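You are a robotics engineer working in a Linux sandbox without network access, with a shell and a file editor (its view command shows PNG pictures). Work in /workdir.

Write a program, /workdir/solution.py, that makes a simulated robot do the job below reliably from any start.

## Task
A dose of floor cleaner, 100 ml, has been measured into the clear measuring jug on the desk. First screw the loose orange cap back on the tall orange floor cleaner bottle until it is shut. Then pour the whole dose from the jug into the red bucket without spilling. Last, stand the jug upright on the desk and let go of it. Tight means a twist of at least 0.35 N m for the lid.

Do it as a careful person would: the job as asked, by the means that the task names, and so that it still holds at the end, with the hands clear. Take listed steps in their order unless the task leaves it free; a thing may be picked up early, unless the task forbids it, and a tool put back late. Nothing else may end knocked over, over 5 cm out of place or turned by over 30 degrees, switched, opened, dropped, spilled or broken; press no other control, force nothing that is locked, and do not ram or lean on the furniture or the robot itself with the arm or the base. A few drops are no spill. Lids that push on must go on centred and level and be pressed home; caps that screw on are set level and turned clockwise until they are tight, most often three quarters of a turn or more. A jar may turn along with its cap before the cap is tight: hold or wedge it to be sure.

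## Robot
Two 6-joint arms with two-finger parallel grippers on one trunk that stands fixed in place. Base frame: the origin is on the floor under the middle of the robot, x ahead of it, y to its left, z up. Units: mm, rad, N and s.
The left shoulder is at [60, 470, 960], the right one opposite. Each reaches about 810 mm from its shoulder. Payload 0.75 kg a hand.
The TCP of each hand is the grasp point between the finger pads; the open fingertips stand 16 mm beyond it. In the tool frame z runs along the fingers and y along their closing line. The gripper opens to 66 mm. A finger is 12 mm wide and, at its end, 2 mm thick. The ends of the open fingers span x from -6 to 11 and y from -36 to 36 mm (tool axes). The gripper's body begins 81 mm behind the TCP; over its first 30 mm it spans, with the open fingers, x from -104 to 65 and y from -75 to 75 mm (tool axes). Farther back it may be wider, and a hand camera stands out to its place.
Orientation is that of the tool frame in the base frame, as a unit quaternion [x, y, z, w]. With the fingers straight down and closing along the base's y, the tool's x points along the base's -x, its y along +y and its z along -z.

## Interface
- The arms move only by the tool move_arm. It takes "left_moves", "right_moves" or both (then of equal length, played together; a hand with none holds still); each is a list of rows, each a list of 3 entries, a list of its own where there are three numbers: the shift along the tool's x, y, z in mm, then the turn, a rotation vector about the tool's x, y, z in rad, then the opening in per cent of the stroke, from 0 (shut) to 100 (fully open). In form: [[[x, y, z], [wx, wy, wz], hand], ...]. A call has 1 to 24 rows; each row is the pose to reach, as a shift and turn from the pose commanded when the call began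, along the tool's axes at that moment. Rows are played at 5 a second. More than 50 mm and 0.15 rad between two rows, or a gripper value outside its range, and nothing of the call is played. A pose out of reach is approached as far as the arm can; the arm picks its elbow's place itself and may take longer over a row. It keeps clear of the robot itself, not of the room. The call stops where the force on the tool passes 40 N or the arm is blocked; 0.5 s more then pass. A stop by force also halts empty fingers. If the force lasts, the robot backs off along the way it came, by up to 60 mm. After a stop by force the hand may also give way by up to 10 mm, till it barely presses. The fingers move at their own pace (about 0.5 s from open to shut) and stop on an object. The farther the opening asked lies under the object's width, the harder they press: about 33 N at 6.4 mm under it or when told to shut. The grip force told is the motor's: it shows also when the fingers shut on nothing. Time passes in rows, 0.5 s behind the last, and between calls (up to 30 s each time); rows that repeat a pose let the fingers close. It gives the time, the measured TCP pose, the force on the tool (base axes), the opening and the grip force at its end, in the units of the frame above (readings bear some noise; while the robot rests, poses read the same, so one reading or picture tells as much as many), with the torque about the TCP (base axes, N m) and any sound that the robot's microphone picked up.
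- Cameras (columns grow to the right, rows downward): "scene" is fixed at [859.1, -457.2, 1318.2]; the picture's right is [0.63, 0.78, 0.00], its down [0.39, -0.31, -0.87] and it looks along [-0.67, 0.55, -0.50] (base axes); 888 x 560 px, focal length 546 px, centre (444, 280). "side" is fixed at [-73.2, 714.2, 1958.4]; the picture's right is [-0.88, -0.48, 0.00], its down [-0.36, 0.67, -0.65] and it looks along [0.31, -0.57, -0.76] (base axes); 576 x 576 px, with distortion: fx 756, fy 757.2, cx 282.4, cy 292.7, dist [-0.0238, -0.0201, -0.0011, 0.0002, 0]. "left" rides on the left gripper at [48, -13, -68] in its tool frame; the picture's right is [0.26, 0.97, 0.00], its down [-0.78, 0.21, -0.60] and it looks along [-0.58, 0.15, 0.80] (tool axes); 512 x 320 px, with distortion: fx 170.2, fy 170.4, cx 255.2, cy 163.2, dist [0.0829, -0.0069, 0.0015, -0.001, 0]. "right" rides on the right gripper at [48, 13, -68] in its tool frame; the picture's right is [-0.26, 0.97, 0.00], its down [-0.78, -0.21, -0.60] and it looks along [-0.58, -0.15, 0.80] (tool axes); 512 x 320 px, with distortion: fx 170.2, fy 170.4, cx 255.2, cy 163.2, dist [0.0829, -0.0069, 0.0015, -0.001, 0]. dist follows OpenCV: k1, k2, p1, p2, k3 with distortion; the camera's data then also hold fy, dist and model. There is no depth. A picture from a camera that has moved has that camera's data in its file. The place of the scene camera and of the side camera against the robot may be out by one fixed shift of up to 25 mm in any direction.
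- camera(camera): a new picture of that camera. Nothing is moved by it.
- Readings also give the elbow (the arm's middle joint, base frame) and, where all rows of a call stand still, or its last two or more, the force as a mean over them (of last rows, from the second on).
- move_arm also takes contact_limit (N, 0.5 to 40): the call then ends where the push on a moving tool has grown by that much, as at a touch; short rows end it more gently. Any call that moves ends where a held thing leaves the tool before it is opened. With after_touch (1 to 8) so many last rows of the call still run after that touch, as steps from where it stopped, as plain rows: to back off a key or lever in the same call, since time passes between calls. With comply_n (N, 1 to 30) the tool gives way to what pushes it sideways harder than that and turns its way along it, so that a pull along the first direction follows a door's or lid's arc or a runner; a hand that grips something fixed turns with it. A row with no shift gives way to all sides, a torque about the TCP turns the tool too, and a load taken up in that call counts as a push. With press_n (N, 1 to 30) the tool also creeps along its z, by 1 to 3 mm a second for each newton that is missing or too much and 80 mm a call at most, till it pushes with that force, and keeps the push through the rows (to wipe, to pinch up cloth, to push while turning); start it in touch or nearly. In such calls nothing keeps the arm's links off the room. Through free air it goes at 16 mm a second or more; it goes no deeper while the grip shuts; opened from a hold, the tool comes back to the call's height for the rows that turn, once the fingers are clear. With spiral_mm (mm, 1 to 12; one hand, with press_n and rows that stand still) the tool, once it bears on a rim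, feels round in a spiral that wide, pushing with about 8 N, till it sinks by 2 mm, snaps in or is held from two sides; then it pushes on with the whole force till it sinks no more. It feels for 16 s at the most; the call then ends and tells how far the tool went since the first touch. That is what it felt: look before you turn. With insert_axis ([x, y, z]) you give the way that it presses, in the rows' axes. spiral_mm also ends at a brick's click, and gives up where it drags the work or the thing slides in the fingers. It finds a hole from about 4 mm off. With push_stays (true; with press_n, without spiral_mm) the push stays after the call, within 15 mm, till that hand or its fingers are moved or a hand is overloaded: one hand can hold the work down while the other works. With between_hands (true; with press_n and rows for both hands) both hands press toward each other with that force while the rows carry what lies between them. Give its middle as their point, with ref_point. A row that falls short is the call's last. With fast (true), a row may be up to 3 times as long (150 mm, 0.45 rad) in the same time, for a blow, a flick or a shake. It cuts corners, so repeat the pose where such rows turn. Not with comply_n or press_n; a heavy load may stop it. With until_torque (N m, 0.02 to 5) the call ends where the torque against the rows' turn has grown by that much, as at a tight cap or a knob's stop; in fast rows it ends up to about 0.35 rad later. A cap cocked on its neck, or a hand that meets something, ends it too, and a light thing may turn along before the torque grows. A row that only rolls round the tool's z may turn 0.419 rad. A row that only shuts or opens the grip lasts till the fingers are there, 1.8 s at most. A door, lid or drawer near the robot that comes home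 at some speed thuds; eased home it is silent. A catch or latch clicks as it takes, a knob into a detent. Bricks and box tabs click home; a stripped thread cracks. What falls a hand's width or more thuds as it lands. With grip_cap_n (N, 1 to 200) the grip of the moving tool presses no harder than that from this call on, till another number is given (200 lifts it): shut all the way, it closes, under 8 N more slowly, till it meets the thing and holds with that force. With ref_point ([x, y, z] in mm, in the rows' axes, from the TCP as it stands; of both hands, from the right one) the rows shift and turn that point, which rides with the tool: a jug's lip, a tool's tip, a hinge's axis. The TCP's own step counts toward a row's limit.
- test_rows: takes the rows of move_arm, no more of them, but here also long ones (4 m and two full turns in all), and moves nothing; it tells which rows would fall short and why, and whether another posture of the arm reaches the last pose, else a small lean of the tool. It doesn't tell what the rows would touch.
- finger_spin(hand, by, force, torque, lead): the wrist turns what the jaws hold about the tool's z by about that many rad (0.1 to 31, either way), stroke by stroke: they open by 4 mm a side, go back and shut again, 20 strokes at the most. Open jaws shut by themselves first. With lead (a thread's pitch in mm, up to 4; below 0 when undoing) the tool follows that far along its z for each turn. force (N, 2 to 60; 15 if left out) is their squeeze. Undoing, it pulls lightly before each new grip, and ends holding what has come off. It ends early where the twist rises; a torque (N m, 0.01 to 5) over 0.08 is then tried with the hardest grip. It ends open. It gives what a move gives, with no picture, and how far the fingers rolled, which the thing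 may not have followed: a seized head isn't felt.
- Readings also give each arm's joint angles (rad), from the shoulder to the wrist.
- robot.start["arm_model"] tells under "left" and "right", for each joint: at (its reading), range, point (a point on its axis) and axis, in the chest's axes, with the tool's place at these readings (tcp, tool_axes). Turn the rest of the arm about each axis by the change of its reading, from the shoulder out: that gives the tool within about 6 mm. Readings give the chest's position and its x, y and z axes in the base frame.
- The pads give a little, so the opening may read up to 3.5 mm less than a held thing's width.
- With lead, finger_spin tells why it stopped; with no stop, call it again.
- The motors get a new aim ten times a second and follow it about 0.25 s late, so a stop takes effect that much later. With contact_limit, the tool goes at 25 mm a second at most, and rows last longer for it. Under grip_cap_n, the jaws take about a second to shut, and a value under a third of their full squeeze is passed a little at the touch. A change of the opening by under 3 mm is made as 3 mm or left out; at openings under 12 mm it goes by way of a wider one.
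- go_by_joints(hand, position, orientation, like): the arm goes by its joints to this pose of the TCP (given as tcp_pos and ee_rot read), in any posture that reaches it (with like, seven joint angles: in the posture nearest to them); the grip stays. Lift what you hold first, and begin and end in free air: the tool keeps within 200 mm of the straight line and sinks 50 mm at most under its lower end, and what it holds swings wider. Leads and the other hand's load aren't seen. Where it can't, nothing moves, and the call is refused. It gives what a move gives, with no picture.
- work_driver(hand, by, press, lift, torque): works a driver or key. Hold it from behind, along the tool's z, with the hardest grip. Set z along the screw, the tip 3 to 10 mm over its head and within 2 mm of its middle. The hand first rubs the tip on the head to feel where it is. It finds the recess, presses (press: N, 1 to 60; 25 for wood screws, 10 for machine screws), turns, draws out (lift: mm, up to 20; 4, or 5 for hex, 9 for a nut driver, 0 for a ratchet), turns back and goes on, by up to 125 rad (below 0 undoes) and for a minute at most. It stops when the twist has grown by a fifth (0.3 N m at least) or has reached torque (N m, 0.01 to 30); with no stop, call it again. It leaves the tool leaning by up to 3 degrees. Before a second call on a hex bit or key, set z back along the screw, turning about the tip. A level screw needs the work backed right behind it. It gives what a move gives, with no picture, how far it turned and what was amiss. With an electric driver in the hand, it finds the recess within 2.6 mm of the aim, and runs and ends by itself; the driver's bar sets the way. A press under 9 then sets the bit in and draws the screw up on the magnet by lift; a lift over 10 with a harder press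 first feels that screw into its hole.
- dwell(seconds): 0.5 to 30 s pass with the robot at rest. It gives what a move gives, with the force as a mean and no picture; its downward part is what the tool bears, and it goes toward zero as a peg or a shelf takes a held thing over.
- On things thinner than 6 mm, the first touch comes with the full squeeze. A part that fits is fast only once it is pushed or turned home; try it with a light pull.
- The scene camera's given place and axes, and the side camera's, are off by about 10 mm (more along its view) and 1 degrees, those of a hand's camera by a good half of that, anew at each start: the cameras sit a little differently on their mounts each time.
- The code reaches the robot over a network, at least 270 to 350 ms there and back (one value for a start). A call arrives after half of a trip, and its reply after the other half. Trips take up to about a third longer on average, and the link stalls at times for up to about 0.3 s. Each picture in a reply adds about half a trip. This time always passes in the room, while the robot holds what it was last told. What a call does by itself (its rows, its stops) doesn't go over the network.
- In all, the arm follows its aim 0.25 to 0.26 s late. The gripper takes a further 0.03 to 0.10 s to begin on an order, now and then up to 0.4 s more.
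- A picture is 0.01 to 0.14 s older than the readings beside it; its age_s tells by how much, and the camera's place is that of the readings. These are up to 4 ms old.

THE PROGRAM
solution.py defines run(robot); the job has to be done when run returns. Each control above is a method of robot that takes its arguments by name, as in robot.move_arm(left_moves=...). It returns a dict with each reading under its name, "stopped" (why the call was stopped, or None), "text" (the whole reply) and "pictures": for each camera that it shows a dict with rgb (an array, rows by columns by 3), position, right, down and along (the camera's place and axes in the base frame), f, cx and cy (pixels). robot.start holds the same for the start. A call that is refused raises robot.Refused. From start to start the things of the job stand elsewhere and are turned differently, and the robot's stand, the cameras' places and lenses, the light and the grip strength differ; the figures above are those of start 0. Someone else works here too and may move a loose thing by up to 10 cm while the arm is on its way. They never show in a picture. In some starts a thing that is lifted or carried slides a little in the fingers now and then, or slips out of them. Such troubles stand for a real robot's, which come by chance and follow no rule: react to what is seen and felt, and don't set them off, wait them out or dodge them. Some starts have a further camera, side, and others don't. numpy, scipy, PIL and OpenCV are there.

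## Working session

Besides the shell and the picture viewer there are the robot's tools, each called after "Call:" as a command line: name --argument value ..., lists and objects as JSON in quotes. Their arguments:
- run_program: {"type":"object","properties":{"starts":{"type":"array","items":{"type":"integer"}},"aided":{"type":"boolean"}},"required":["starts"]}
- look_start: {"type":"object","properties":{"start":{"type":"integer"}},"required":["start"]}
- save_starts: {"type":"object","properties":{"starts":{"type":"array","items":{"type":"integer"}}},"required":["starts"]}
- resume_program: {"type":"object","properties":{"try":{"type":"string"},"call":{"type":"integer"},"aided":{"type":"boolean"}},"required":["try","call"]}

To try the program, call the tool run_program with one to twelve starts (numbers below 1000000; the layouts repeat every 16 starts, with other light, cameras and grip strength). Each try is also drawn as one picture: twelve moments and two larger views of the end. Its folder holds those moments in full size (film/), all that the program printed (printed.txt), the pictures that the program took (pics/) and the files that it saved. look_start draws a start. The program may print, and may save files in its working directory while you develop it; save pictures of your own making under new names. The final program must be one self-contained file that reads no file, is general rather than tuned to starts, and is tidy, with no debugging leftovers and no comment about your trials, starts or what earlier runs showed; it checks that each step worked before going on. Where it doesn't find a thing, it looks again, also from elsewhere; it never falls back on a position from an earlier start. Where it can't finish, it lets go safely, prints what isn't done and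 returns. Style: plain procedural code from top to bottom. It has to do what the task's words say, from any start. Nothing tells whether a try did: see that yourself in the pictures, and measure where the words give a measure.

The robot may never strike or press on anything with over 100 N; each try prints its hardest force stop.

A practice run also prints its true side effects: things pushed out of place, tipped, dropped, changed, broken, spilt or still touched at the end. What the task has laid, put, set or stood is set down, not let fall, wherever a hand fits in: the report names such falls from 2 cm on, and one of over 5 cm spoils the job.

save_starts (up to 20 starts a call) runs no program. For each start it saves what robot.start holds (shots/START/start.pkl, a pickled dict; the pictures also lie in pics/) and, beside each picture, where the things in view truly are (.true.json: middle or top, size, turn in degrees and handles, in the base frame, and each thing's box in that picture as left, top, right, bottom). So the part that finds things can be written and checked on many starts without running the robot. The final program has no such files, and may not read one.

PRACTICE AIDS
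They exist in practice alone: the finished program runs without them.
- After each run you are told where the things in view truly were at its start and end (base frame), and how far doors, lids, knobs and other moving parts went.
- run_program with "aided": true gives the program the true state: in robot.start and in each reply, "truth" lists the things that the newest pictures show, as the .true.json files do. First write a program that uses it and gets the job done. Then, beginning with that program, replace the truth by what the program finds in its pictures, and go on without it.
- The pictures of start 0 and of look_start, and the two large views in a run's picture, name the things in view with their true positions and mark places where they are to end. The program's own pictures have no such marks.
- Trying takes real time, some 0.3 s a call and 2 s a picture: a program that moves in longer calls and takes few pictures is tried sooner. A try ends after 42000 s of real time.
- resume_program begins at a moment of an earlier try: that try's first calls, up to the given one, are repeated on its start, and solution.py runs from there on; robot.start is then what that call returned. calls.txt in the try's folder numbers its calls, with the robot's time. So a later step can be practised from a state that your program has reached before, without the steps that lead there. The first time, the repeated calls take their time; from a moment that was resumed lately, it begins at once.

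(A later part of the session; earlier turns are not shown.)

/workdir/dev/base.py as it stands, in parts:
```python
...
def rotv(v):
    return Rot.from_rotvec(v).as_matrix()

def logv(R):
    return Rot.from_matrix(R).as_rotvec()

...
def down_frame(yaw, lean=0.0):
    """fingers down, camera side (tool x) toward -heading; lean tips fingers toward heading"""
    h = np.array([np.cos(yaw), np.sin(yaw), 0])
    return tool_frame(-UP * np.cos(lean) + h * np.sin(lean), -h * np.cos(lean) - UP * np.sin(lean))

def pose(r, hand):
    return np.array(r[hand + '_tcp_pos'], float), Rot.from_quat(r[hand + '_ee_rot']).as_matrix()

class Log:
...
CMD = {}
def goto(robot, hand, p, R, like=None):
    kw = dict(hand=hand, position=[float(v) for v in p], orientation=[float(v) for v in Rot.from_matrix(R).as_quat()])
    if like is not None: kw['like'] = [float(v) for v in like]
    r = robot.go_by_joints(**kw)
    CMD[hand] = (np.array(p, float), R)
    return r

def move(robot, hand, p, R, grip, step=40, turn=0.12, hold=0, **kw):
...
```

View /workdir/runs/002_start1/film.png

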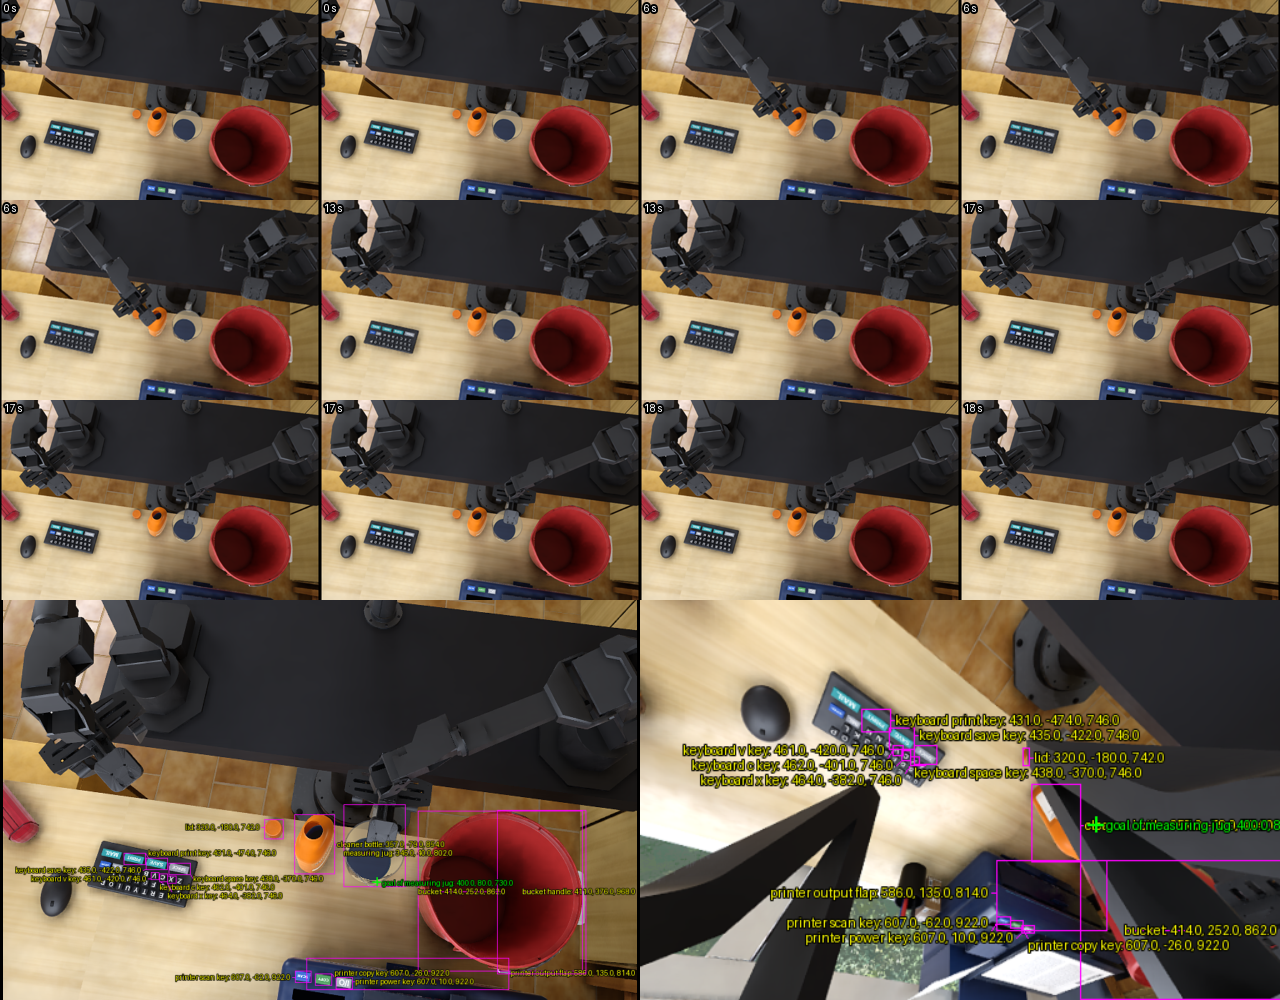

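```bash
cd /workdir && cat > dev/tools.py <<'EOF'
import pickle, json, glob, sys, os
import numpy as np, cv2
from scipy.spatial.transform import Rotation as Rot
from scipy.optimize import least_squares
np.set_printoptions(precision=2, suppress=True, linewidth=170)
def load(d):
    out=[]
    if not d.startswith('runs'): d=sorted(glob.glob(f'/workdir/runs/{d}*'))[-1]
    with open(d+'/log.pkl','rb') as f:
        while True:
            try: out.append(pickle.load(f))
            except EOFError: break
    return out
def camR(c):
    R=np.column_stack([c['right'],c['down'],c['along']]); u,_,v=np.linalg.svd(R); return u@v
def camK(c): return np.array([[c['f'],0,c['cx']],[0,c.get('fy',c['f']),c['cy']],[0,0,1.]]), np.array(c.get('dist',np.zeros(5)),float)
def proj(c,P,R=None,p=None):
    R=camR(c) if R is None else R; p=c['position'] if p is None else p
    X=(np.atleast_2d(P)-p)@R; K,d=camK(c)
    return cv2.projectPoints(X.reshape(-1,1,3).astype(float),np.zeros(3),np.zeros(3),K,d)[0].reshape(-1,2)
def circle(c,r,n=60):
    a=np.linspace(0,2*np.pi,n); return np.array(c,float)+r*np.column_stack([np.cos(a),np.sin(a),0*a])
def sheet(ims,cols,path='/workdir/dev/v.png'):
    h=max(i.shape[0] for i in ims); w=max(i.shape[1] for i in ims)
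    ims=[np.pad(i if i.ndim==3 else np.dstack([i]*3),((0,h-i.shape[0]),(0,w-i.shape[1]),(0,0))) for i in ims]
    while len(ims)%cols: ims.append(np.zeros_like(ims[0]))
    cv2.imwrite(path,np.vstack([np.hstack(ims[i:i+cols]) for i in range(0,len(ims),cols)])[:,:,::-1])
def big(im,s): return cv2.resize(np.ascontiguousarray(im),None,fx=s,fy=s,interpolation=cv2.INTER_CUBIC)
def draw(im,uv,s=1,col=(0,255,0),off=(0,0),dots=False):
    q=np.round((((np.asarray(uv)-off)+0.5)*s-0.5)*16).clip(-1e6,1e6).astype(np.int32)
    if dots:
        for a in q: cv2.circle(im,tuple(int(v) for v in a),20,col,-1,cv2.LINE_AA,4)
    else: cv2.polylines(im,[q],False,col,1,cv2.LINE_AA,4)
def pics(L): return [(i,n,c) for i,(name,kw,o) in enumerate(L) for n,c in (o.get('pictures') or {}).items()]
EOF
cat > dev/e2.py <<'EOF'
def run(robot):
    robot = Log(robot)
    r = robot.start
    for h in ('left', 'right'): CMD[h] = pose(r, h)
    def settle(h, p, R, g):
        p = np.array(p, float)
        r = move(robot, h, p, R, g, hold=1)
        for k in range(2):
            q, Q = pose(r, h)
            if np.linalg.norm(q - p) < 2: break
            r = move(robot, h, CMD[h][0] + 0.7 * (p - q), rotv(0.7 * logv(R @ Q.T)) @ CMD[h][1], g, hold=1)
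        q, Q = pose(r, h)
        print(h, p, q - p, np.degrees(logv(Q @ R.T)), CMD[h][0] - p, r[h + '_force'])
        robot.camera(camera=h)
        return r
    goto(robot, 'right', [300, -220, 1080], down_frame(0.8))
    settle('right', [357, -79, 1020], down_frame(0.8), 100)
    settle('right', [357, -79, 1020], down_frame(0.0), 100)
    settle('right', [357, -79, 1020], down_frame(-0.8), 50)
    settle('right', [320, -200, 1020], down_frame(-0.8), 0)
    settle('right', [320, -180, 900], down_frame(-0.8), 100)
    settle('right', [320, -180, 800], down_frame(-0.8), 100)
    settle('right', [320, -200, 1050], down_frame(-0.8), 100)
    move(robot, 'right', [300, -400, 1100], down_frame(0), 100)
    goto(robot, 'left', [265, 40, 1080], down_frame(0))
    settle('left', [265, 40, 1000], down_frame(0), 100)
    settle('left', [265, 40, 910], down_frame(0), 100)
    settle('left', [265, 70, 940], down_frame(-1.2, 0.3), 100)
EOF
cat dev/base.py dev/e2.py > solution.py
python3 -c "
import sys; sys.path.insert(0,'dev')
from tools import *
L=load('002')
print([t for t in L[2][2]['truth'] if t['name'] in('lid','cleaner bottle')])
print([t['name'] for t in L[2][2]['truth']][:12])
print(open('runs/002_start1/pics/002_right.json').read())
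for s in range(0,6):
  for h in ('left','right'):
    d=pickle.load(open(f'shots/{s}/start.pkl','rb')); c=d['pictures'][h]
    t=json.load(open(f'shots/{s}/pics/000_{h}.true.json'))['things']
    e=[proj(c,x['centre'])[0]-np.array(x['box']).reshape(2,2).mean(0) for x in t if 'key' in x['name'] and 'box' in x]
    if e: print(s,h,len(e),np.mean(e,0),np.std(e,0), c['f'],c['cx'],c['cy'],c['dist'])
"
```

```text
[{'name': 'cleaner bottle', 'centre': [357.0, -79.0, 854.0], 'size': [100.0, 62.0, 248.0], 'yaw': 162.0, 'tilt': 0, 'foot_top_z': [730.0, 978.0]}, {'name': 'lid', 'centre': [320.0, -180.0, 742.0], 'size': [40.0, 40.0, 24.0], 'yaw': -90.0, 'tilt': 0, 'foot_top_z': [730.0, 754.0]}]
['cleaner bottle', 'measuring jug', 'bucket', 'office desk', 'lid', 'bucket handle', 'printer scan key', 'printer copy key', 'keyboard space key', 'keyboard z key', 'printer power key', 'keyboard a key']
{"position": [257.5, -226.5, 1144.2], "right": [-0.5124, 0.8587, -0.0052], "down": [0.697, 0.4193, 0.5816], "along": [0.5016, 0.2944, -0.8134], "f": 170.2, "cx": 255.2, "cy": 163.2, "fy": 170.4, "dist": [0.0829, -0.0069, 0.0015, -0.001, 0], "model": "radial", "age_s": 0.019}
0 right 1 [-7.26  3.64] [0. 0.] 170.2 255.2 163.2 [ 0.08 -0.01  0.   -0.    0.  ]
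1 left 3 [ 3.77 -9.05] [4.94 3.72] 170.2 255.2 163.2 [ 0.08 -0.01  0.   -0.    0.  ]
1 right 11 [ 7.65 -1.83] [0.3  0.95] 170.2 255.2 163.2 [ 0.08 -0.01  0.   -0.    0.  ]
2 right 1 [7.34 3.75] [0. 0.] 170.2 255.2 163.2 [ 0.08 -0.01  0.   -0.    0.  ]
3 left 9 [-8.2  -4.95] [1.51 1.  ] 170.2 255.2 163.2 [ 0.08 -0.01  0.   -0.    0.  ]
3 right 11 [7.41 6.76] [0.39 1.18] 170.2 255.2 163.2 [ 0.08 -0.01  0.   -0.    0.  ]
4 right 1 [ 4.43 -3.8 ] [0. 0.] 170.2 255.2 163.2 [ 0.08 -0.01  0.   -0.    0.  ]
5 right 11 [ 4.42 -0.35] [0.19 0.39] 170.2 255.2 163.2 [ 0.08 -0.01  0.   -0.    0.  ]
```

Call:
run_program --starts '[1]'

```text
start 1: the program ran to its end; ended at 53 s after 41 calls; force stops 0; side effects: none; picture: runs/003_start1/film.png
truly, at the start (base frame, mm): cleaner bottle middle [357.0, -79.0, 854.0], turned 162.0 degrees; measuring jug middle [345.0, 40.0, 802.0], turned 180.0 degrees; bucket middle [414.0, 252.0, 862.0], turned -179.0 degrees; office desk top [400.0, 80.0, 730.0], turned -90.0 degrees; bucket handle middle [411.0, 376.0, 968.0], turned to 93.0 degrees (shut 93.0, open -93.0); keyboard print key middle [431.0, -474.0, 746.0], slid to -0.0 (shut 0.0, open 2.0); keyboard mail key middle [428.0, -526.0, 746.0], slid to -0.0 (shut 0.0, open 2.0); keyboard save key middle [435.0, -422.0, 746.0], slid to -0.0 (shut 0.0, open 2.0); keyboard m key middle [457.0, -477.0, 746.0], slid to -0.0 (shut 0.0, open 2.0); keyboard n key middle [458.0, -458.0, 746.0], slid to -0.0 (shut 0.0, open 2.0); keyboard back key middle [455.0, -506.0, 746.0], slid to -0.0 (shut 0.0, open 2.0); keyboard b key middle [460.0, -439.0, 746.0], slid to -0.0 (shut 0.0, open 2.0); keyboard enter key middle [453.0, -534.0, 746.0], slid to -0.0 (shut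 0.0, open 2.0); keyboard v key middle [461.0, -420.0, 746.0], slid to -0.0 (shut 0.0, open 2.0); keyboard space key middle [438.0, -370.0, 746.0], slid to -0.0 (shut 0.0, open 2.0); keyboard c key middle [462.0, -401.0, 746.0], slid to -0.0 (shut 0.0, open 2.0)
truly, at the end (base frame, mm): cleaner bottle middle [357.0, -79.0, 854.0], turned 162.0 degrees; measuring jug middle [345.0, 40.0, 802.0], turned 180.0 degrees; bucket middle [414.0, 252.0, 862.0], turned -179.0 degrees; office desk top [400.0, 80.0, 730.0], turned -90.0 degrees; lid middle [320.0, -180.0, 742.0], turned -90.0 degrees; bucket handle middle [411.0, 376.0, 968.0], turned to 93.0 degrees (shut 93.0, open -93.0); printer power key middle [607.0, 10.0, 922.0], slid to -0.0 (shut 0.0, open 2.0); printer output flap middle [586.0, 135.0, 814.0], turned to 0.0 degrees (shut 0.0, open 90.0); printer copy key middle [607.0, -26.0, 922.0], slid to -0.0 (shut 0.0, open 2.0); printer scan key middle [607.0, -62.0, 922.0], slid to -0.0 (shut 0.0, open 2.0); keyboard save key middle [435.0, -422.0, 746.0], slid to -0.0 (shut 0.0, open 2.0); keyboard space key middle [438.0, -370.0, 746.0], slid to -0.0 (shut 0.0, open 2.0); keyboard print key middle [431.0, -474.0, 746.0], slid to -0.0 (shut 0.0, open 2.0); keyboard c key middle [462.0, -401.0, 746.0], slid to -0.0 (shut 0.0, open 2.0); keyboard v key middle [461.0, -420.0, 746.0], slid to -0.0 (shut 0.0, open 2.0); keyboard x key middle [464.0, -382.0, 746.0], slid to -0.0 (shut 0.0, open 2.0)
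truly, parts that move: bucket handle turns from 93 (shut) to -93 (open) degrees: 93 at the start, 93 to 93 on the way, 93 at the end; keyboard print key slides from 0 (shut) to 2 (open) mm: -0 at the start, -0 to -0 on the way, -0 at the end; keyboard mail key slides from 0 (shut) to 2 (open) mm: -0 at the start, -0 to -0 on the way, -0 at the end; keyboard save key slides from 0 (shut) to 2 (open) mm: -0 at the start, -0 to -0 on the way, -0 at the end; keyboard m key slides from 0 (shut) to 2 (open) mm: -0 at the start, -0 to -0 on the way, -0 at the end; keyboard n key slides from 0 (shut) to 2 (open) mm: -0 at the start, -0 to -0 on the way, -0 at the end; keyboard back key slides from 0 (shut) to 2 (open) mm: -0 at the start, -0 to -0 on the way, -0 at the end; keyboard b key slides from 0 (shut) to 2 (open) mm: -0 at the start, -0 to -0 on the way, -0 at the end
right [ 357.  -79. 1020.] [-0.5  0.2 -0.6] [-0.09  0.21 -0.04] [0.49 2.17 6.58] [-1.9, -4.1, 0.9]
right [ 357.  -79. 1020.] [-0.3 -0.3 -5. ] [-0.57  0.46 -0.11] [0.21 0.   6.86] [-7.1, -9.3, -5.7]
right [ 357.  -79. 1020.] [ 0.2  0.8 -5. ] [-0.27  0.24 -0.06] [0.35 0.91 7.07] [4.0, 4.8, 2.2]
right [ 320. -200. 1020.] [ 0.7 -0.1 -1.2] [-0.12  0.3   0.3 ] [-0.21 -2.17 10.36] [11.8, 12.0, 2.6]
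right [ 320. -180.  900.] [-1.  -1.3 -3. ] [-0.42  0.18 -0.21] [2.03 0.42 3.85] [-5.4, -6.2, -2.5]
right [ 320. -180.  800.] [-1.7 -2.3 -3.2] [-0.38  0.28  0.04] [2.66 3.78 3.36] [-8.7, -9.7, 2.6]
right [ 320. -200. 1050.] [ 0.4  0.9 -1.6] [-0.32  0.13  0.3 ] [ 1.19 -1.68 16.03] [-0.7, 0.0, -9.5]
left [ 265.   40. 1000.] [ 1.3 -0.3 -2.5] [0.46 0.23 0.  ] [-1.05 -1.61 22.05] [3.7, -4.4, -6.6]
left [265.  40. 910.] [ 0.   0.1 -0.1] [0.34 0.11 0.  ] [0. 0. 0.] [1.5, -2.8, 6.0]
left [265.  70. 940.] [ 0.7  0.9 -2. ] [ 0.01  0.31 -0.12] [ 1.26 -0.28 16.03] [6.9, -15.3, -0.9]
```

```bash
cd /workdir && python3 -c "
import sys; sys.path.insert(0,'dev')
from tools import *
L=load('003')
ims=[]
for i,n,c in pics(L):
    if i==0: continue
    im=c['rgb'].copy()
    for cc,r in [((357,-79,978),16),((320,-180,754),20),((414,252,995),128),((345,40,875),60),((345,40,747),45)]:
        P=circle(cc,r)
        if ((P-c['position'])@c['along']).min()>10: draw(im,proj(c,P))
    ims.append(im)
ims.pop(6)
sheet(ims,3)
"
```

```text
(no output)
```

View /workdir/dev/v.png

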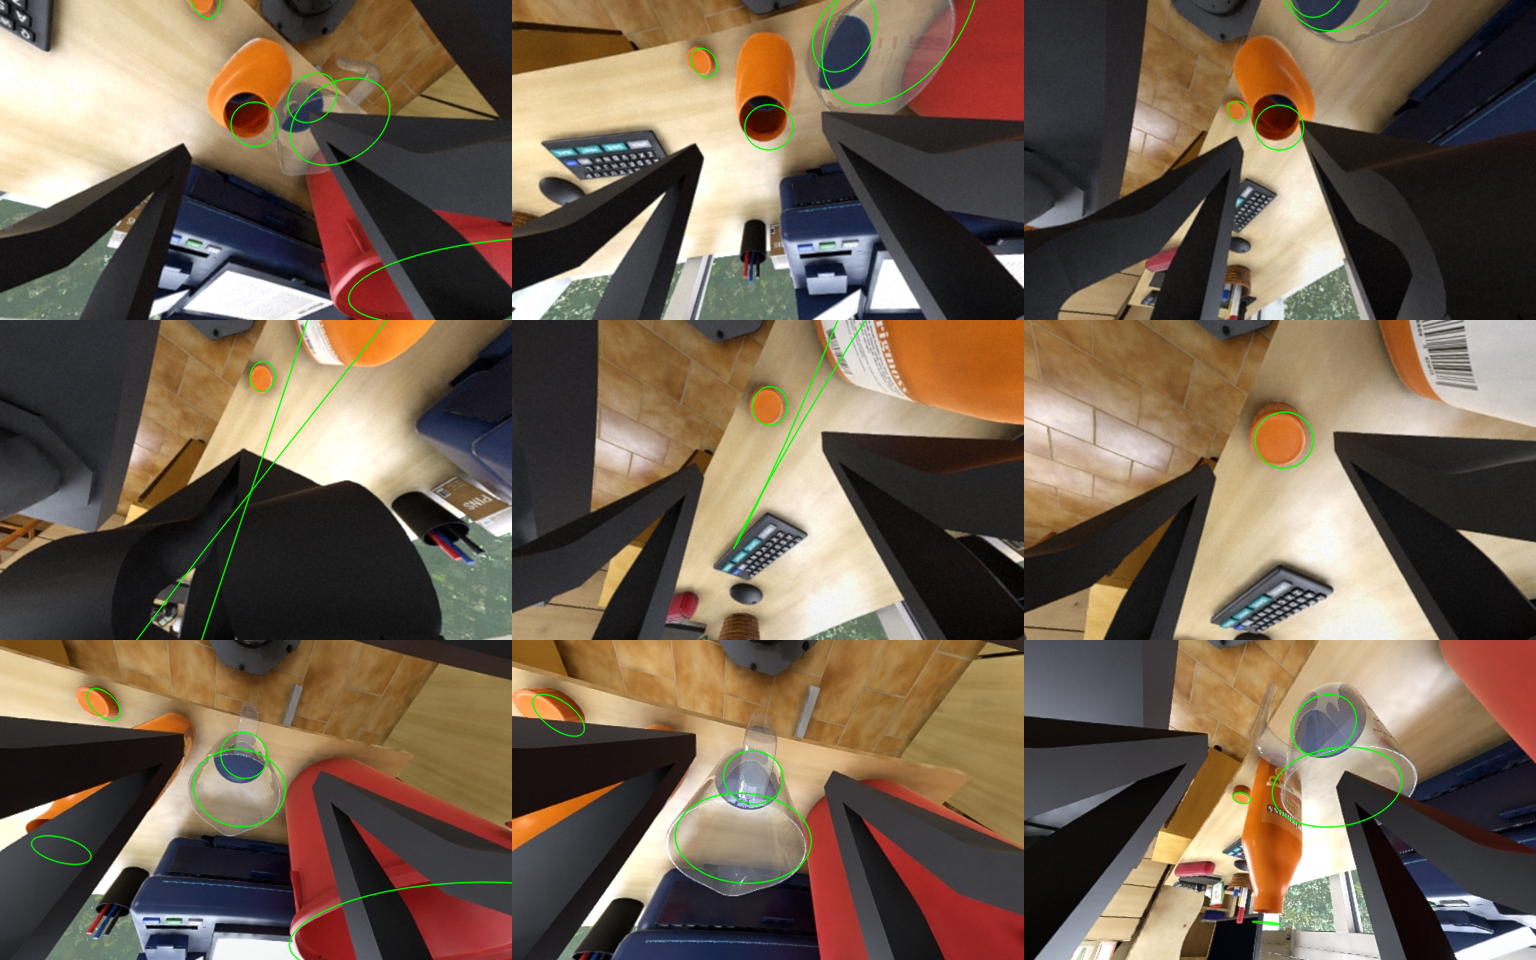

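```bash
cd /workdir && python3 -c "
import sys; sys.path.insert(0,'dev')
from tools import *
L=load('003')
P=[(i,n,c) for i,n,c in pics(L) if i>0]
ims=[]
for k in (1,2,5,8):
    i,n,c=P[k]
    last=[o for _,_,o in L[:i] if n+'_tcp_pos' in o][-1]
    p=np.array(last[n+'_tcp_pos']); R=Rot.from_quat(last[n+'_ee_rot']).as_matrix(); w=last[n+'_gripper_width']/2
    print(n,R.T@(c['position']-p), (R.T@camR(c)).T.round(4).tolist())
    im=big(c['rgb'][60:200,150:360],4)
    for s in (-1,1):
        T=np.array([[6,s*w,16],[-6,s*w,16],[0,s*w,0]])@R.T+p
        draw(im,proj(c,T),4,off=(150,60),dots=True)
    ims.append(im)
sheet(ims,2)
"
```

```text
right [ 47.57  12.53 -67.85] [[-0.2559, 0.9667, -0.0004], [-0.7752, -0.2054, -0.5974], [-0.5776, -0.1526, 0.8019]]
right [ 47.55  12.54 -67.9 ] [[-0.2565, 0.9666, 0.001], [-0.7759, -0.2052, -0.5965], [-0.5763, -0.1538, 0.8026]]
right [ 47.48  12.65 -68.17] [[-0.2564, 0.9666, 0.0014], [-0.7758, -0.2049, -0.5967], [-0.5765, -0.154, 0.8024]]
left [ 47.74 -12.89 -67.88] [[0.2564, 0.9666, 0.0008], [-0.7758, 0.2063, -0.5964], [-0.5766, 0.1522, 0.8027]]
```

View /workdir/dev/v.png

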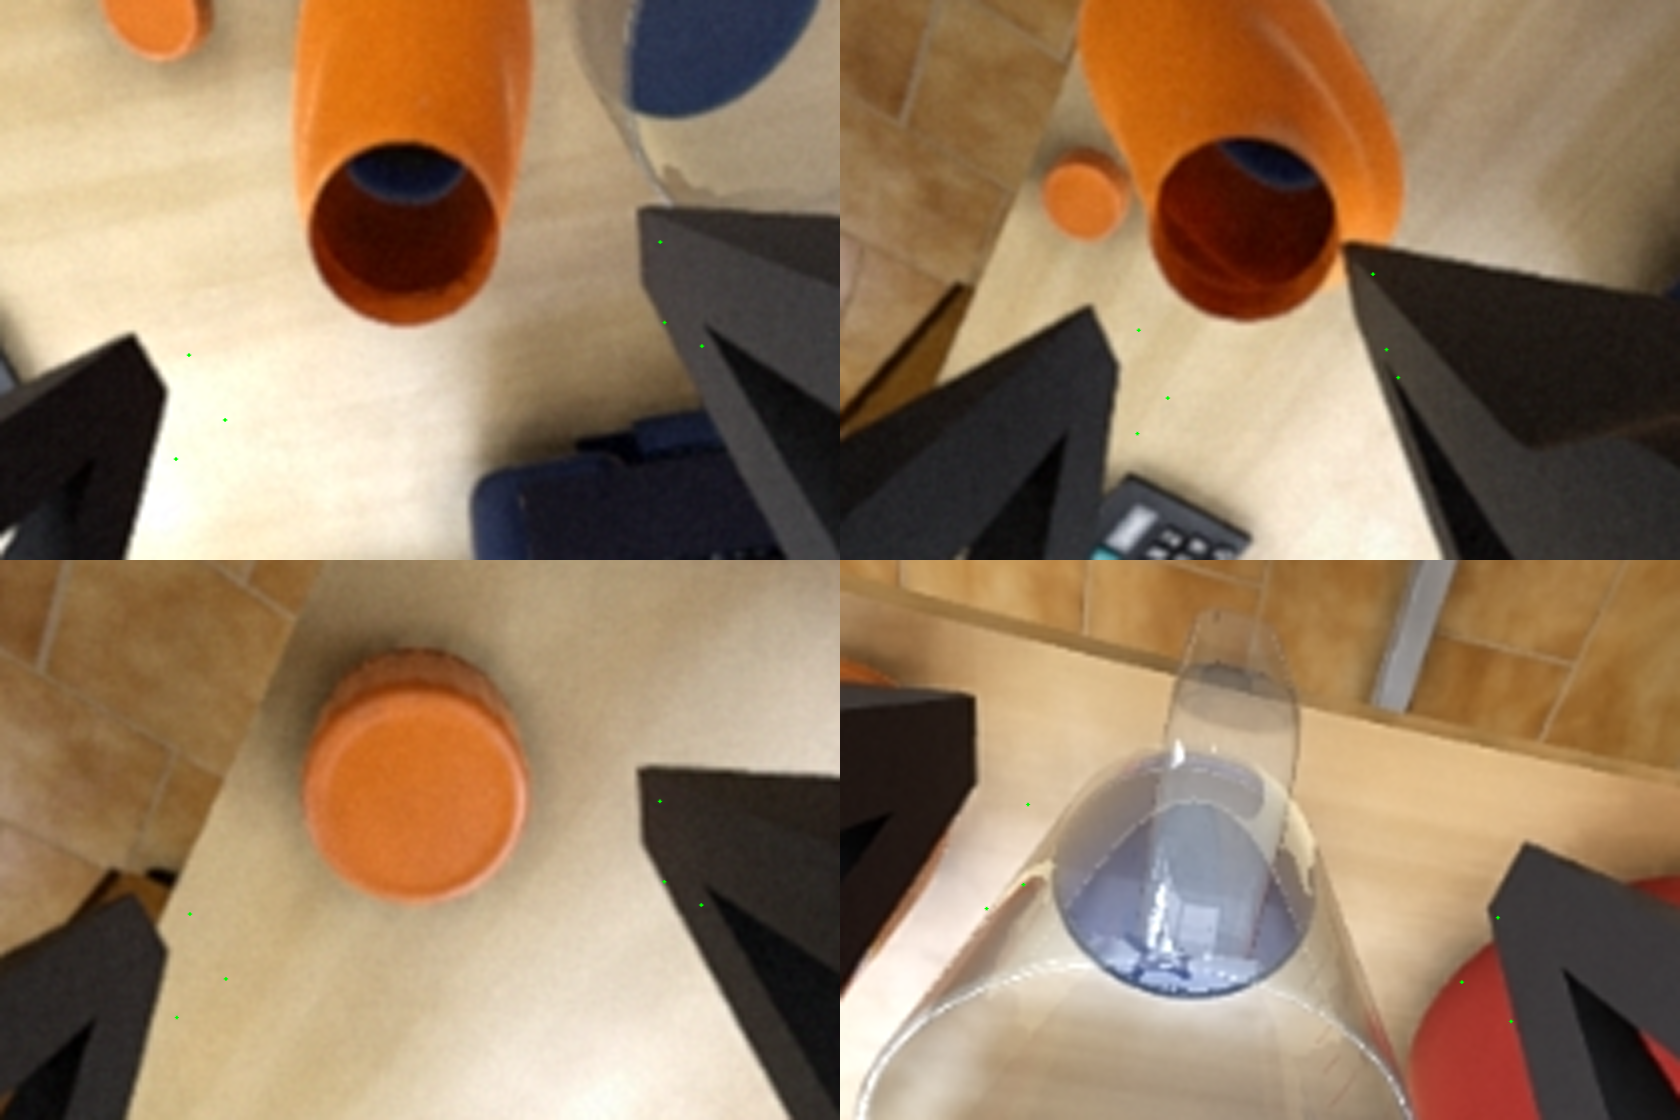

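```bash
cd /workdir && python3 -c "
import sys; sys.path.insert(0,'dev')
from tools import *
ims=[]
for s in range(16):
  d=pickle.load(open(f'shots/{s}/start.pkl','rb'))
  for h in ('right',):
    c=d['pictures'][h]
    p=np.array(d[h+'_tcp_pos']); R=Rot.from_quat(d[h+'_ee_rot']).as_matrix(); w=33
    im=big(c['rgb'][80:220,150:360],2)
    for sg in (-1,1):
        T=np.array([[6,sg*w,16],[-6,sg*w,16]])@R.T+p
        draw(im,proj(c,T),2,off=(150,80),dots=True)
    ims.append(im)
sheet(ims,4)
"
```

```text
(no output)
```

View /workdir/dev/v.png

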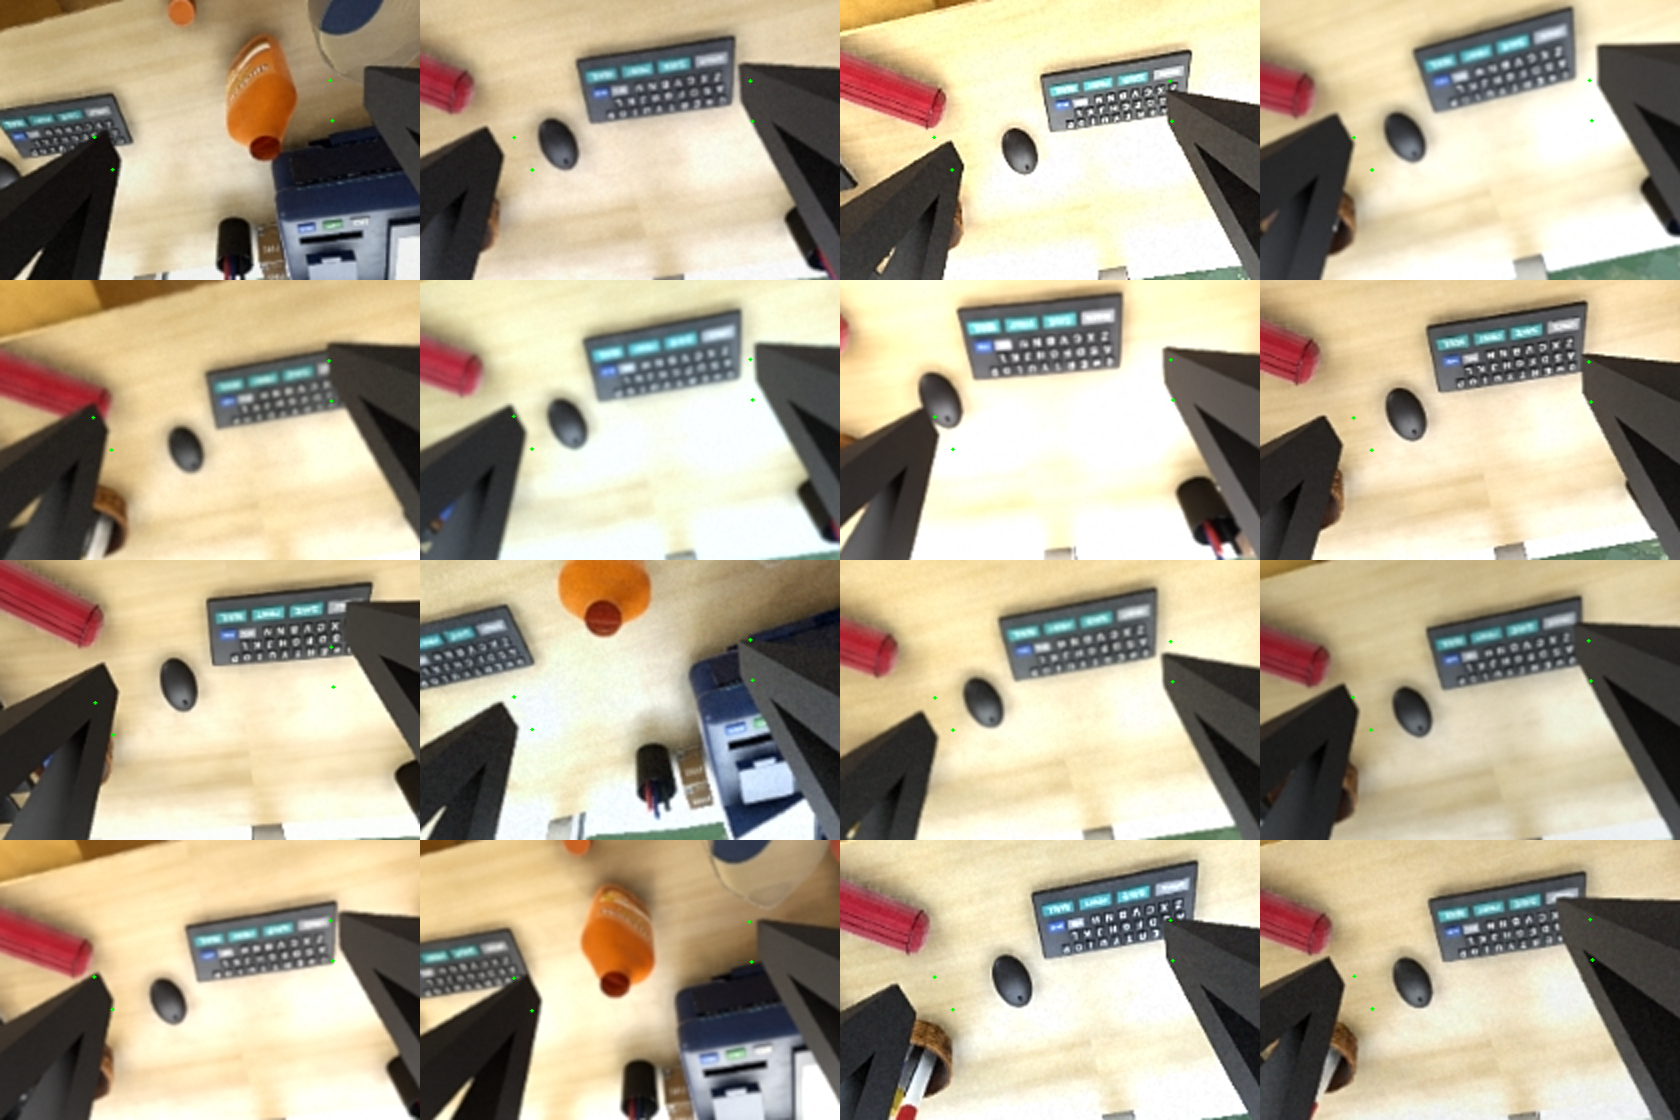

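```bash
cd /workdir && cat > dev/vis0.py <<'EOF'
import numpy as np, cv2
from scipy.spatial.transform import Rotation as Rot
from scipy.optimize import least_squares
UP = np.array([0.0, 0.0, 1.0])
def unit(v):
    v = np.asarray(v, float)
    return v / np.linalg.norm(v, axis=-1, keepdims=True)
def rotv(v): return Rot.from_rotvec(v).as_matrix()
def logv(R): return Rot.from_matrix(R).as_rotvec()
def make_view(pic):
    u, _, vt = np.linalg.svd(np.column_stack([pic['right'], pic['down'], pic['along']]))
    return dict(img=pic['rgb'].astype(np.float32), p=np.array(pic['position'], float), R=u @ vt,
                f=np.array([pic['f'], pic.get('fy', pic['f'])]), c=np.array([pic['cx'], pic['cy']]),
                dist=np.array(pic.get('dist', np.zeros(5)), float))
def project(view, P):
    X = (P - view['p']) @ view['R']
    z = np.maximum(X[..., 2], 0.35 * np.hypot(X[..., 0], X[..., 1]) + 1e-6)
    x, y = X[..., 0] / z, X[..., 1] / z
    k1, k2, p1, p2, k3 = view['dist']
    q = x * x + y * y
    s = 1 + np.minimum(q, 4) * (k1 + np.minimum(q, 4) * (k2 + np.minimum(q, 4) * k3))
    return np.stack([x * s + 2 * p1 * x * y + p2 * (q + 2 * x * x), y * s + p1 * (q + 2 * y * y) + 2 * p2 * x * y], -1) * view['f'] + view['c']
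def rays(view, uv):
    K = np.array([[view['f'][0], 0, view['c'][0]], [0, view['f'][1], view['c'][1]], [0, 0, 1]])
    xy = cv2.undistortPointsIter(np.asarray(uv, float).reshape(-1, 1, 2), K, view['dist'], None, None, (3, 30, 1e-6)).reshape(-1, 2)
    return np.column_stack([xy, np.ones(len(xy))]) @ view['R'].T
def on_plane(view, uv, z):
    d = rays(view, uv)
    return view['p'] + d * ((z - view['p'][2]) / d[:, 2:])
def sample(img, uv):
    flat = uv.reshape(-1, 2).astype(np.float32)
    n = len(flat)
    flat = np.resize(flat, (-(-n // 1000), 1000, 2))
    out = cv2.remap(img, flat, None, cv2.INTER_LINEAR, borderMode=cv2.BORDER_REPLICATE)
    return out.reshape((-1,) + img.shape[2:])[:n].reshape(uv.shape[:-1] + img.shape[2:])
def inside(view, uv, m=2):
    h, w = view['img'].shape[:2]
    return (uv[..., 0] > m) & (uv[..., 0] < w - 1 - m) & (uv[..., 1] > m) & (uv[..., 1] < h - 1 - m)
def find_edges(img, uv, nrm, span):
    """strongest step along each normal. 1 channel: signed fall outward; 3 channels: colour step size"""
    t = np.arange(-span - 1, span + 1.01, 0.25)
    prof = sample(img, uv[:, None] + nrm[:, None] * t[:, None])
    step = prof[:, :-8] - prof[:, 8:]
    step = np.linalg.norm(step, axis=2) if step.ndim == 3 else np.maximum(step, 0)
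    t = t[4:-4]
    k = step.argmax(1)
    top = step.max(1)
    w = np.maximum(step - 0.7 * top[:, None], 0) * (np.abs(t - t[k][:, None]) < 2) + 1e-9
    off = (w * t).sum(1) / w.sum(1)
    top[(k == 0) | (k == len(t) - 1)] = 0
    return uv + nrm * off[:, None], top
def normals(uv, ahead):
    d = unit(ahead - uv)
    return np.stack([d[..., 1], -d[..., 0]], -1)
EOF
cat > dev/fing.py <<'EOF'
import sys; sys.path.insert(0,'/workdir/dev')
from tools import *
from vis0 import *
NOM={'right':(np.array([47.55,12.55,-68.]),np.array([[-0.2564,0.9666,0],[-0.7757,-0.2057,-0.5966],[-0.5767,-0.153,0.8025]]).T)}
NOM['left']=(NOM['right'][0]*[1,-1,1],np.array([[0.2564,0.9666,0],[-0.7757,0.2057,-0.5966],[-0.5767,0.153,0.8025]]).T)
def model(g,w,L=30):
    dw,zt,xa,xb,ya,ka,ma,kb,mb=g
    P=[];Q=[]
    for s in (-1,1):
        A=np.array([xa,s*(w+dw+ya),zt]);A2=np.array([xa,s*(w+dw),zt]);B=np.array([xb,s*(w+dw),zt])
        segs=[(A+L*np.array([ka,s*ma,-1]),A,24),(A2,B,10),(B,B+L*np.array([-kb,s*mb,-1]),24)]
        for a,b,n in segs:
            t=np.linspace(0.12,0.88,n)[:,None]; p=a+(b-a)*t
            P.append(p); Q.append(p+unit(b-a)*(-s))
    return np.vstack(P),np.vstack(Q)
def cam(v,h,x): return dict(v,p=NOM[h][0]+x[:3],R=rotv(x[3:])@NOM[h][1])
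def coarse(v,h,g,w):
    P,Q=model(g,w); v0=cam(v,h,np.zeros(6))
    a=np.arange(-15,15.1,1.25); G=np.stack(np.meshgrid(a,a,a),-1).reshape(-1,3)
    n=normals(project(v0,P),project(v0,Q)); uv=project(v0,P[::2]-G[:,None]); n=n[::2]
    sc=np.clip(sample(v['lum'],uv-3*n)-sample(v['lum'],uv+3*n),-2,4).mean(1)
    return np.r_[G[sc.argmax()],0,0,0],sc.max()
if __name__=='__main__':
    V=[]
    for s in range(16):
        d=pickle.load(open(f'/workdir/shots/{s}/start.pkl','rb'))
        for h in('right','left'): V.append([make_view(d['pictures'][h]),h,33,len(V)])
    L=load('003'); Pi=[(i,n,c) for i,n,c in pics(L) if i>0]
    for k,w in((2,16.5),(5,33),(4,33),(1,33)): V.append([make_view(Pi[k][2]),'right',w,2])
    for v in V: v[0]['lum']=-np.sqrt(cv2.GaussianBlur(v[0]['img'].max(2),(0,0),.7))
    g=np.array([1,16,6,-6,0.5,0.2,0.3,0.0,0.0])
    X=np.zeros((32,6))
    for rep in range(3):
      for v,h,w,k in V[:32]: X[k],sc=coarse(v,h,g,w)
      for span in (6,4,2):
        T=[]
        for v,h,w,k in V:
            P,Q=model(g,w); c=cam(v,h,X[k]); uv=project(c,P); n=normals(uv,project(c,Q))
            t,top=find_edges(-v['img'].max(2),uv,n,span); T.append((t,n,np.clip((top-10)/30,0,1)))
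        def res(z):
            g_=z[:9]; X_=z[9:].reshape(-1,6); out=[(g_-[1,16,6,-6,.5,.2,.3,0,0])/[3,3,.3,2,1,.1,1,1,.01]]
            for (v,h,w,k),(t,n,wt) in zip(V,T):
                out.append(((project(cam(v,h,X_[k]),model(g_,w)[0])-t)*n).sum(1)*wt/0.5)
            out.append((X_/[5,5,5,.01,.01,.01]).ravel()); return np.concatenate(out)
        r=least_squares(res,np.r_[g,X.ravel()],loss='soft_l1',max_nfev=6); g=r.x[:9]; X=r.x[9:].reshape(-1,6)
      print(g, np.median(np.abs(r.fun)))
    X[:,3:]=np.degrees(X[:,3:]); print(X[:8]); print(X[::2].mean(0),X[1::2].mean(0),X.std(0)); X[:,3:]=np.radians(X[:,3:])
    ims=[]
    for v,h,w,k in V[:8]+V[-4:]:
        im=big(v['img'][80:220,130:380].astype(np.uint8),2); draw(im,project(cam(v,h,X[k]),model(g,w)[0]),2,off=(130,80),dots=True); ims.append(im)
    sheet(ims,3)
EOF
time python3 dev/fing.py
```

```text
[ 1.  16.   6.  -6.   0.5  0.2  0.3  0.   0. ] 0.6045029400166431
[ 1.  16.   6.  -6.   0.5  0.2  0.3  0.   0. ] 0.6045029400166431
[ 1.  16.   6.  -6.   0.5  0.2  0.3  0.   0. ] 0.6045029400166431
[[ -5.    -8.75   7.5    0.     0.     0.  ]
 [ -1.25  -2.5   10.     0.     0.     0.  ]
 [ -5.     3.75  -1.25   0.     0.     0.  ]
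 [-11.25   5.    -1.25   0.     0.     0.  ]
 [  7.5   -1.25 -11.25   0.     0.     0.  ]
 [-11.25  -3.75  13.75   0.     0.     0.  ]
 [ -8.75  -1.25   0.     0.     0.     0.  ]
 [ -6.25  -2.5   -2.5    0.     0.     0.  ]]
[-2.42  0.08 -2.58  0.    0.    0.  ] [-4.45 -1.72  1.95  0.    0.    0.  ] [4.58 3.47 6.31 0.   0.   0.  ]
real	0m20.146s
user	0m21.881s
sys	0m1.181s
```

View /workdir/dev/v.png

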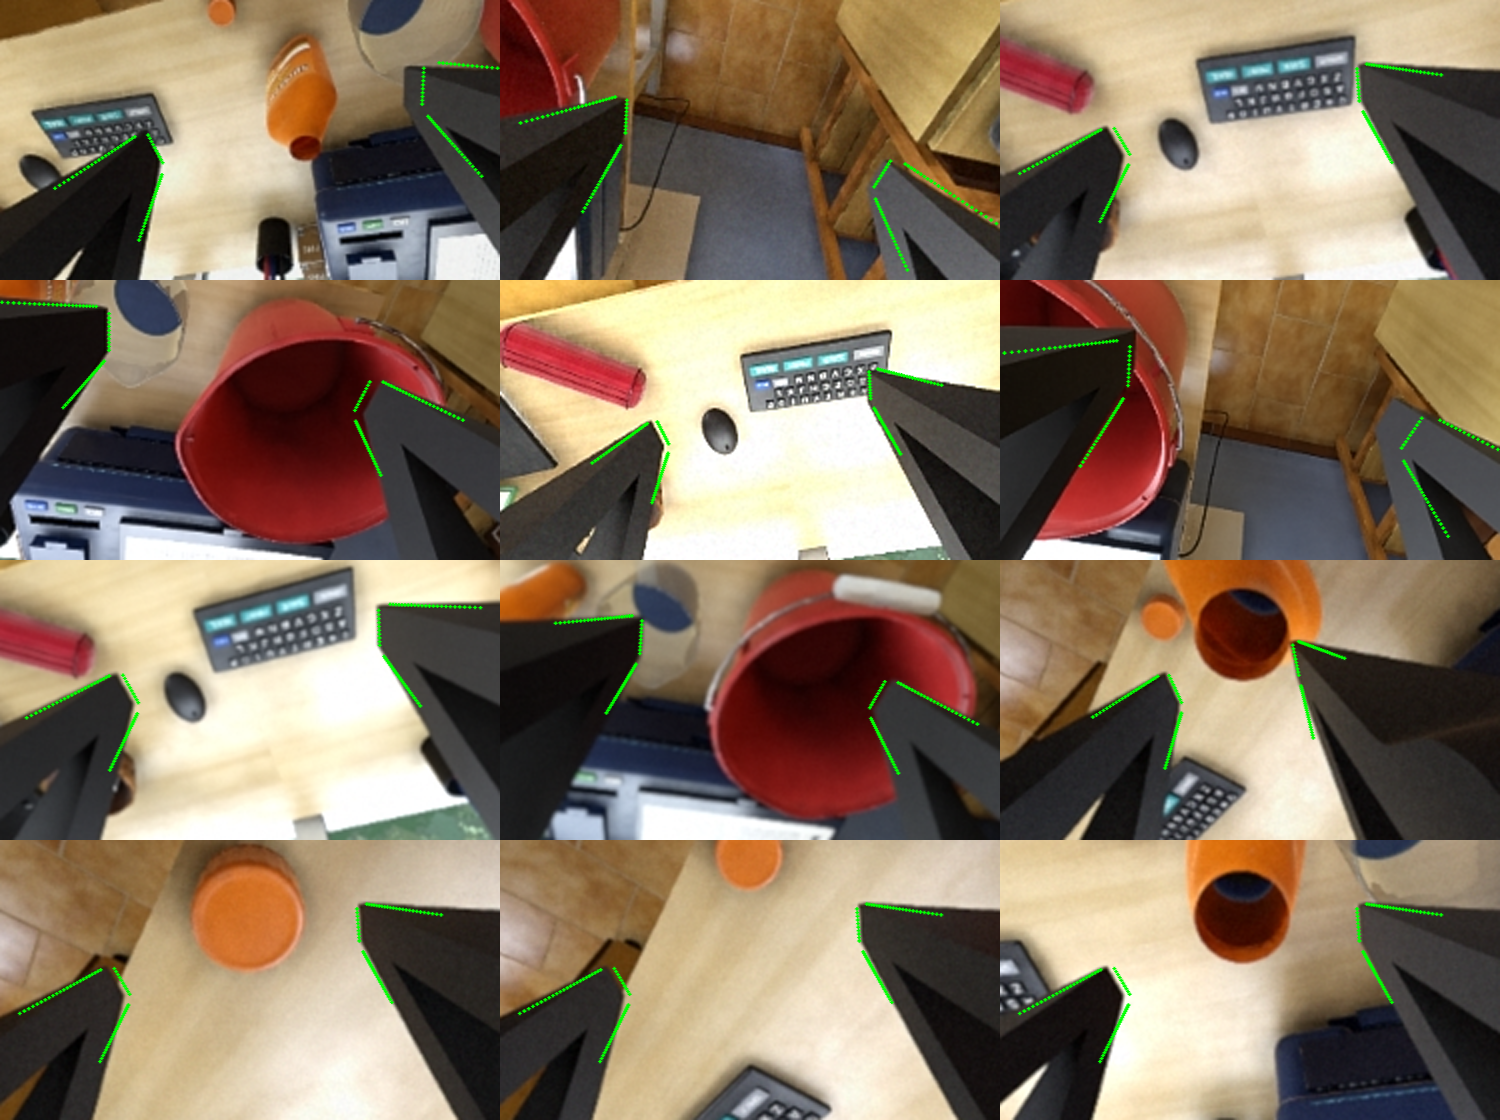

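```bash
cd /workdir && cat >> dev/vis0.py <<'EOF'
def solve(residual, x, x0, sigma, steps=3):
    """robust Gauss-Newton with a Gaussian prior; residuals are in units of their noise"""
    x, sigma = np.array(x, float), np.asarray(sigma, float)
    for _ in range(steps):
        r = residual(x)
        J = np.column_stack([(residual(x + 1e-3 * d) - r) * 1e3 for d in np.diag(sigma)])
        w = 1 / (1 + (r / 2) ** 2)
        H = J.T @ (J * w[:, None]) + np.eye(len(x))
        x = x - sigma * np.linalg.solve(H, J.T @ (w * r) + (x - x0) / sigma)
    return x
EOF
cd dev && python3 - <<'EOF'
s=open('fing.py').read()
s=s.replace("g=np.array([1,16,6,-6,0.5,0.2,0.3,0.0,0.0])","g=np.array([1,16,6,-6,0.5,0.3,0.3,0.0,-0.1])")
s=s.replace("out=[(g_-[1,16,6,-6,.5,.2,.3,0,0])/[3,3,.3,2,1,.1,1,1,.01]]","out=[]")
s=s.replace("out.append((X_/[5,5,5,.01,.01,.01]).ravel()); return","return")
s=s.replace("r=least_squares(res,np.r_[g,X.ravel()],loss='soft_l1',max_nfev=6); g=r.x[:9]; X=r.x[9:].reshape(-1,6)","z=solve(res,np.r_[g,X.ravel()],np.r_[[1,16,6,-6,.5,.2,.3,0,0],0*X.ravel()],np.r_[[3,3,2,2,1,.3,1,1,.3],[5,5,5,.01,.01,.01]*32],2); g=z[:9]; X=z[9:].reshape(-1,6)")
s=s.replace("np.abs(r.fun)","np.abs(res(z))")
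s=s.replace("V[:8]+V[-4:]","V[:4]+V[-4:-2]")
open('fing.py','w').write(s)
EOF
time python3 fing.py
```

```text
[ 0.15 15.15  7.93 -1.8   1.96  0.22  0.38  0.32  0.08] 0.15701346902482405
[ 0.14 12.28  8.86 -0.89  1.72  0.22  0.39  0.33  0.08] 0.15083678976448894
[ 0.15 12.41  8.89 -0.86  1.74  0.22  0.39  0.33  0.08] 0.1627261611038543
[[ -3.15 -10.88   9.53   0.27  -0.1   -1.41]
 [  3.11  -0.65   5.82   0.62   0.     0.  ]
 [ -3.23   1.96  -0.62  -0.73  -0.17  -0.46]
 [ -9.77   3.53   1.22  -0.34  -0.29  -0.23]
 [  9.51  -1.73 -11.92  -0.44   0.09  -0.63]
 [-11.23  -4.19  12.65   1.     0.26  -1.68]
 [ -6.49  -0.87  -0.28  -0.02  -0.12   0.12]
 [ -3.72  -2.78  -1.61   0.03  -0.46  -0.11]]
[-0.44 -0.57 -2.45 -0.22 -0.02 -0.3 ] [-2.7  -2.27  3.07  0.04 -0.03 -0.46] [4.72 3.71 6.65 0.44 0.29 0.74]
real	0m27.566s
user	0m28.957s
sys	0m1.128s
```

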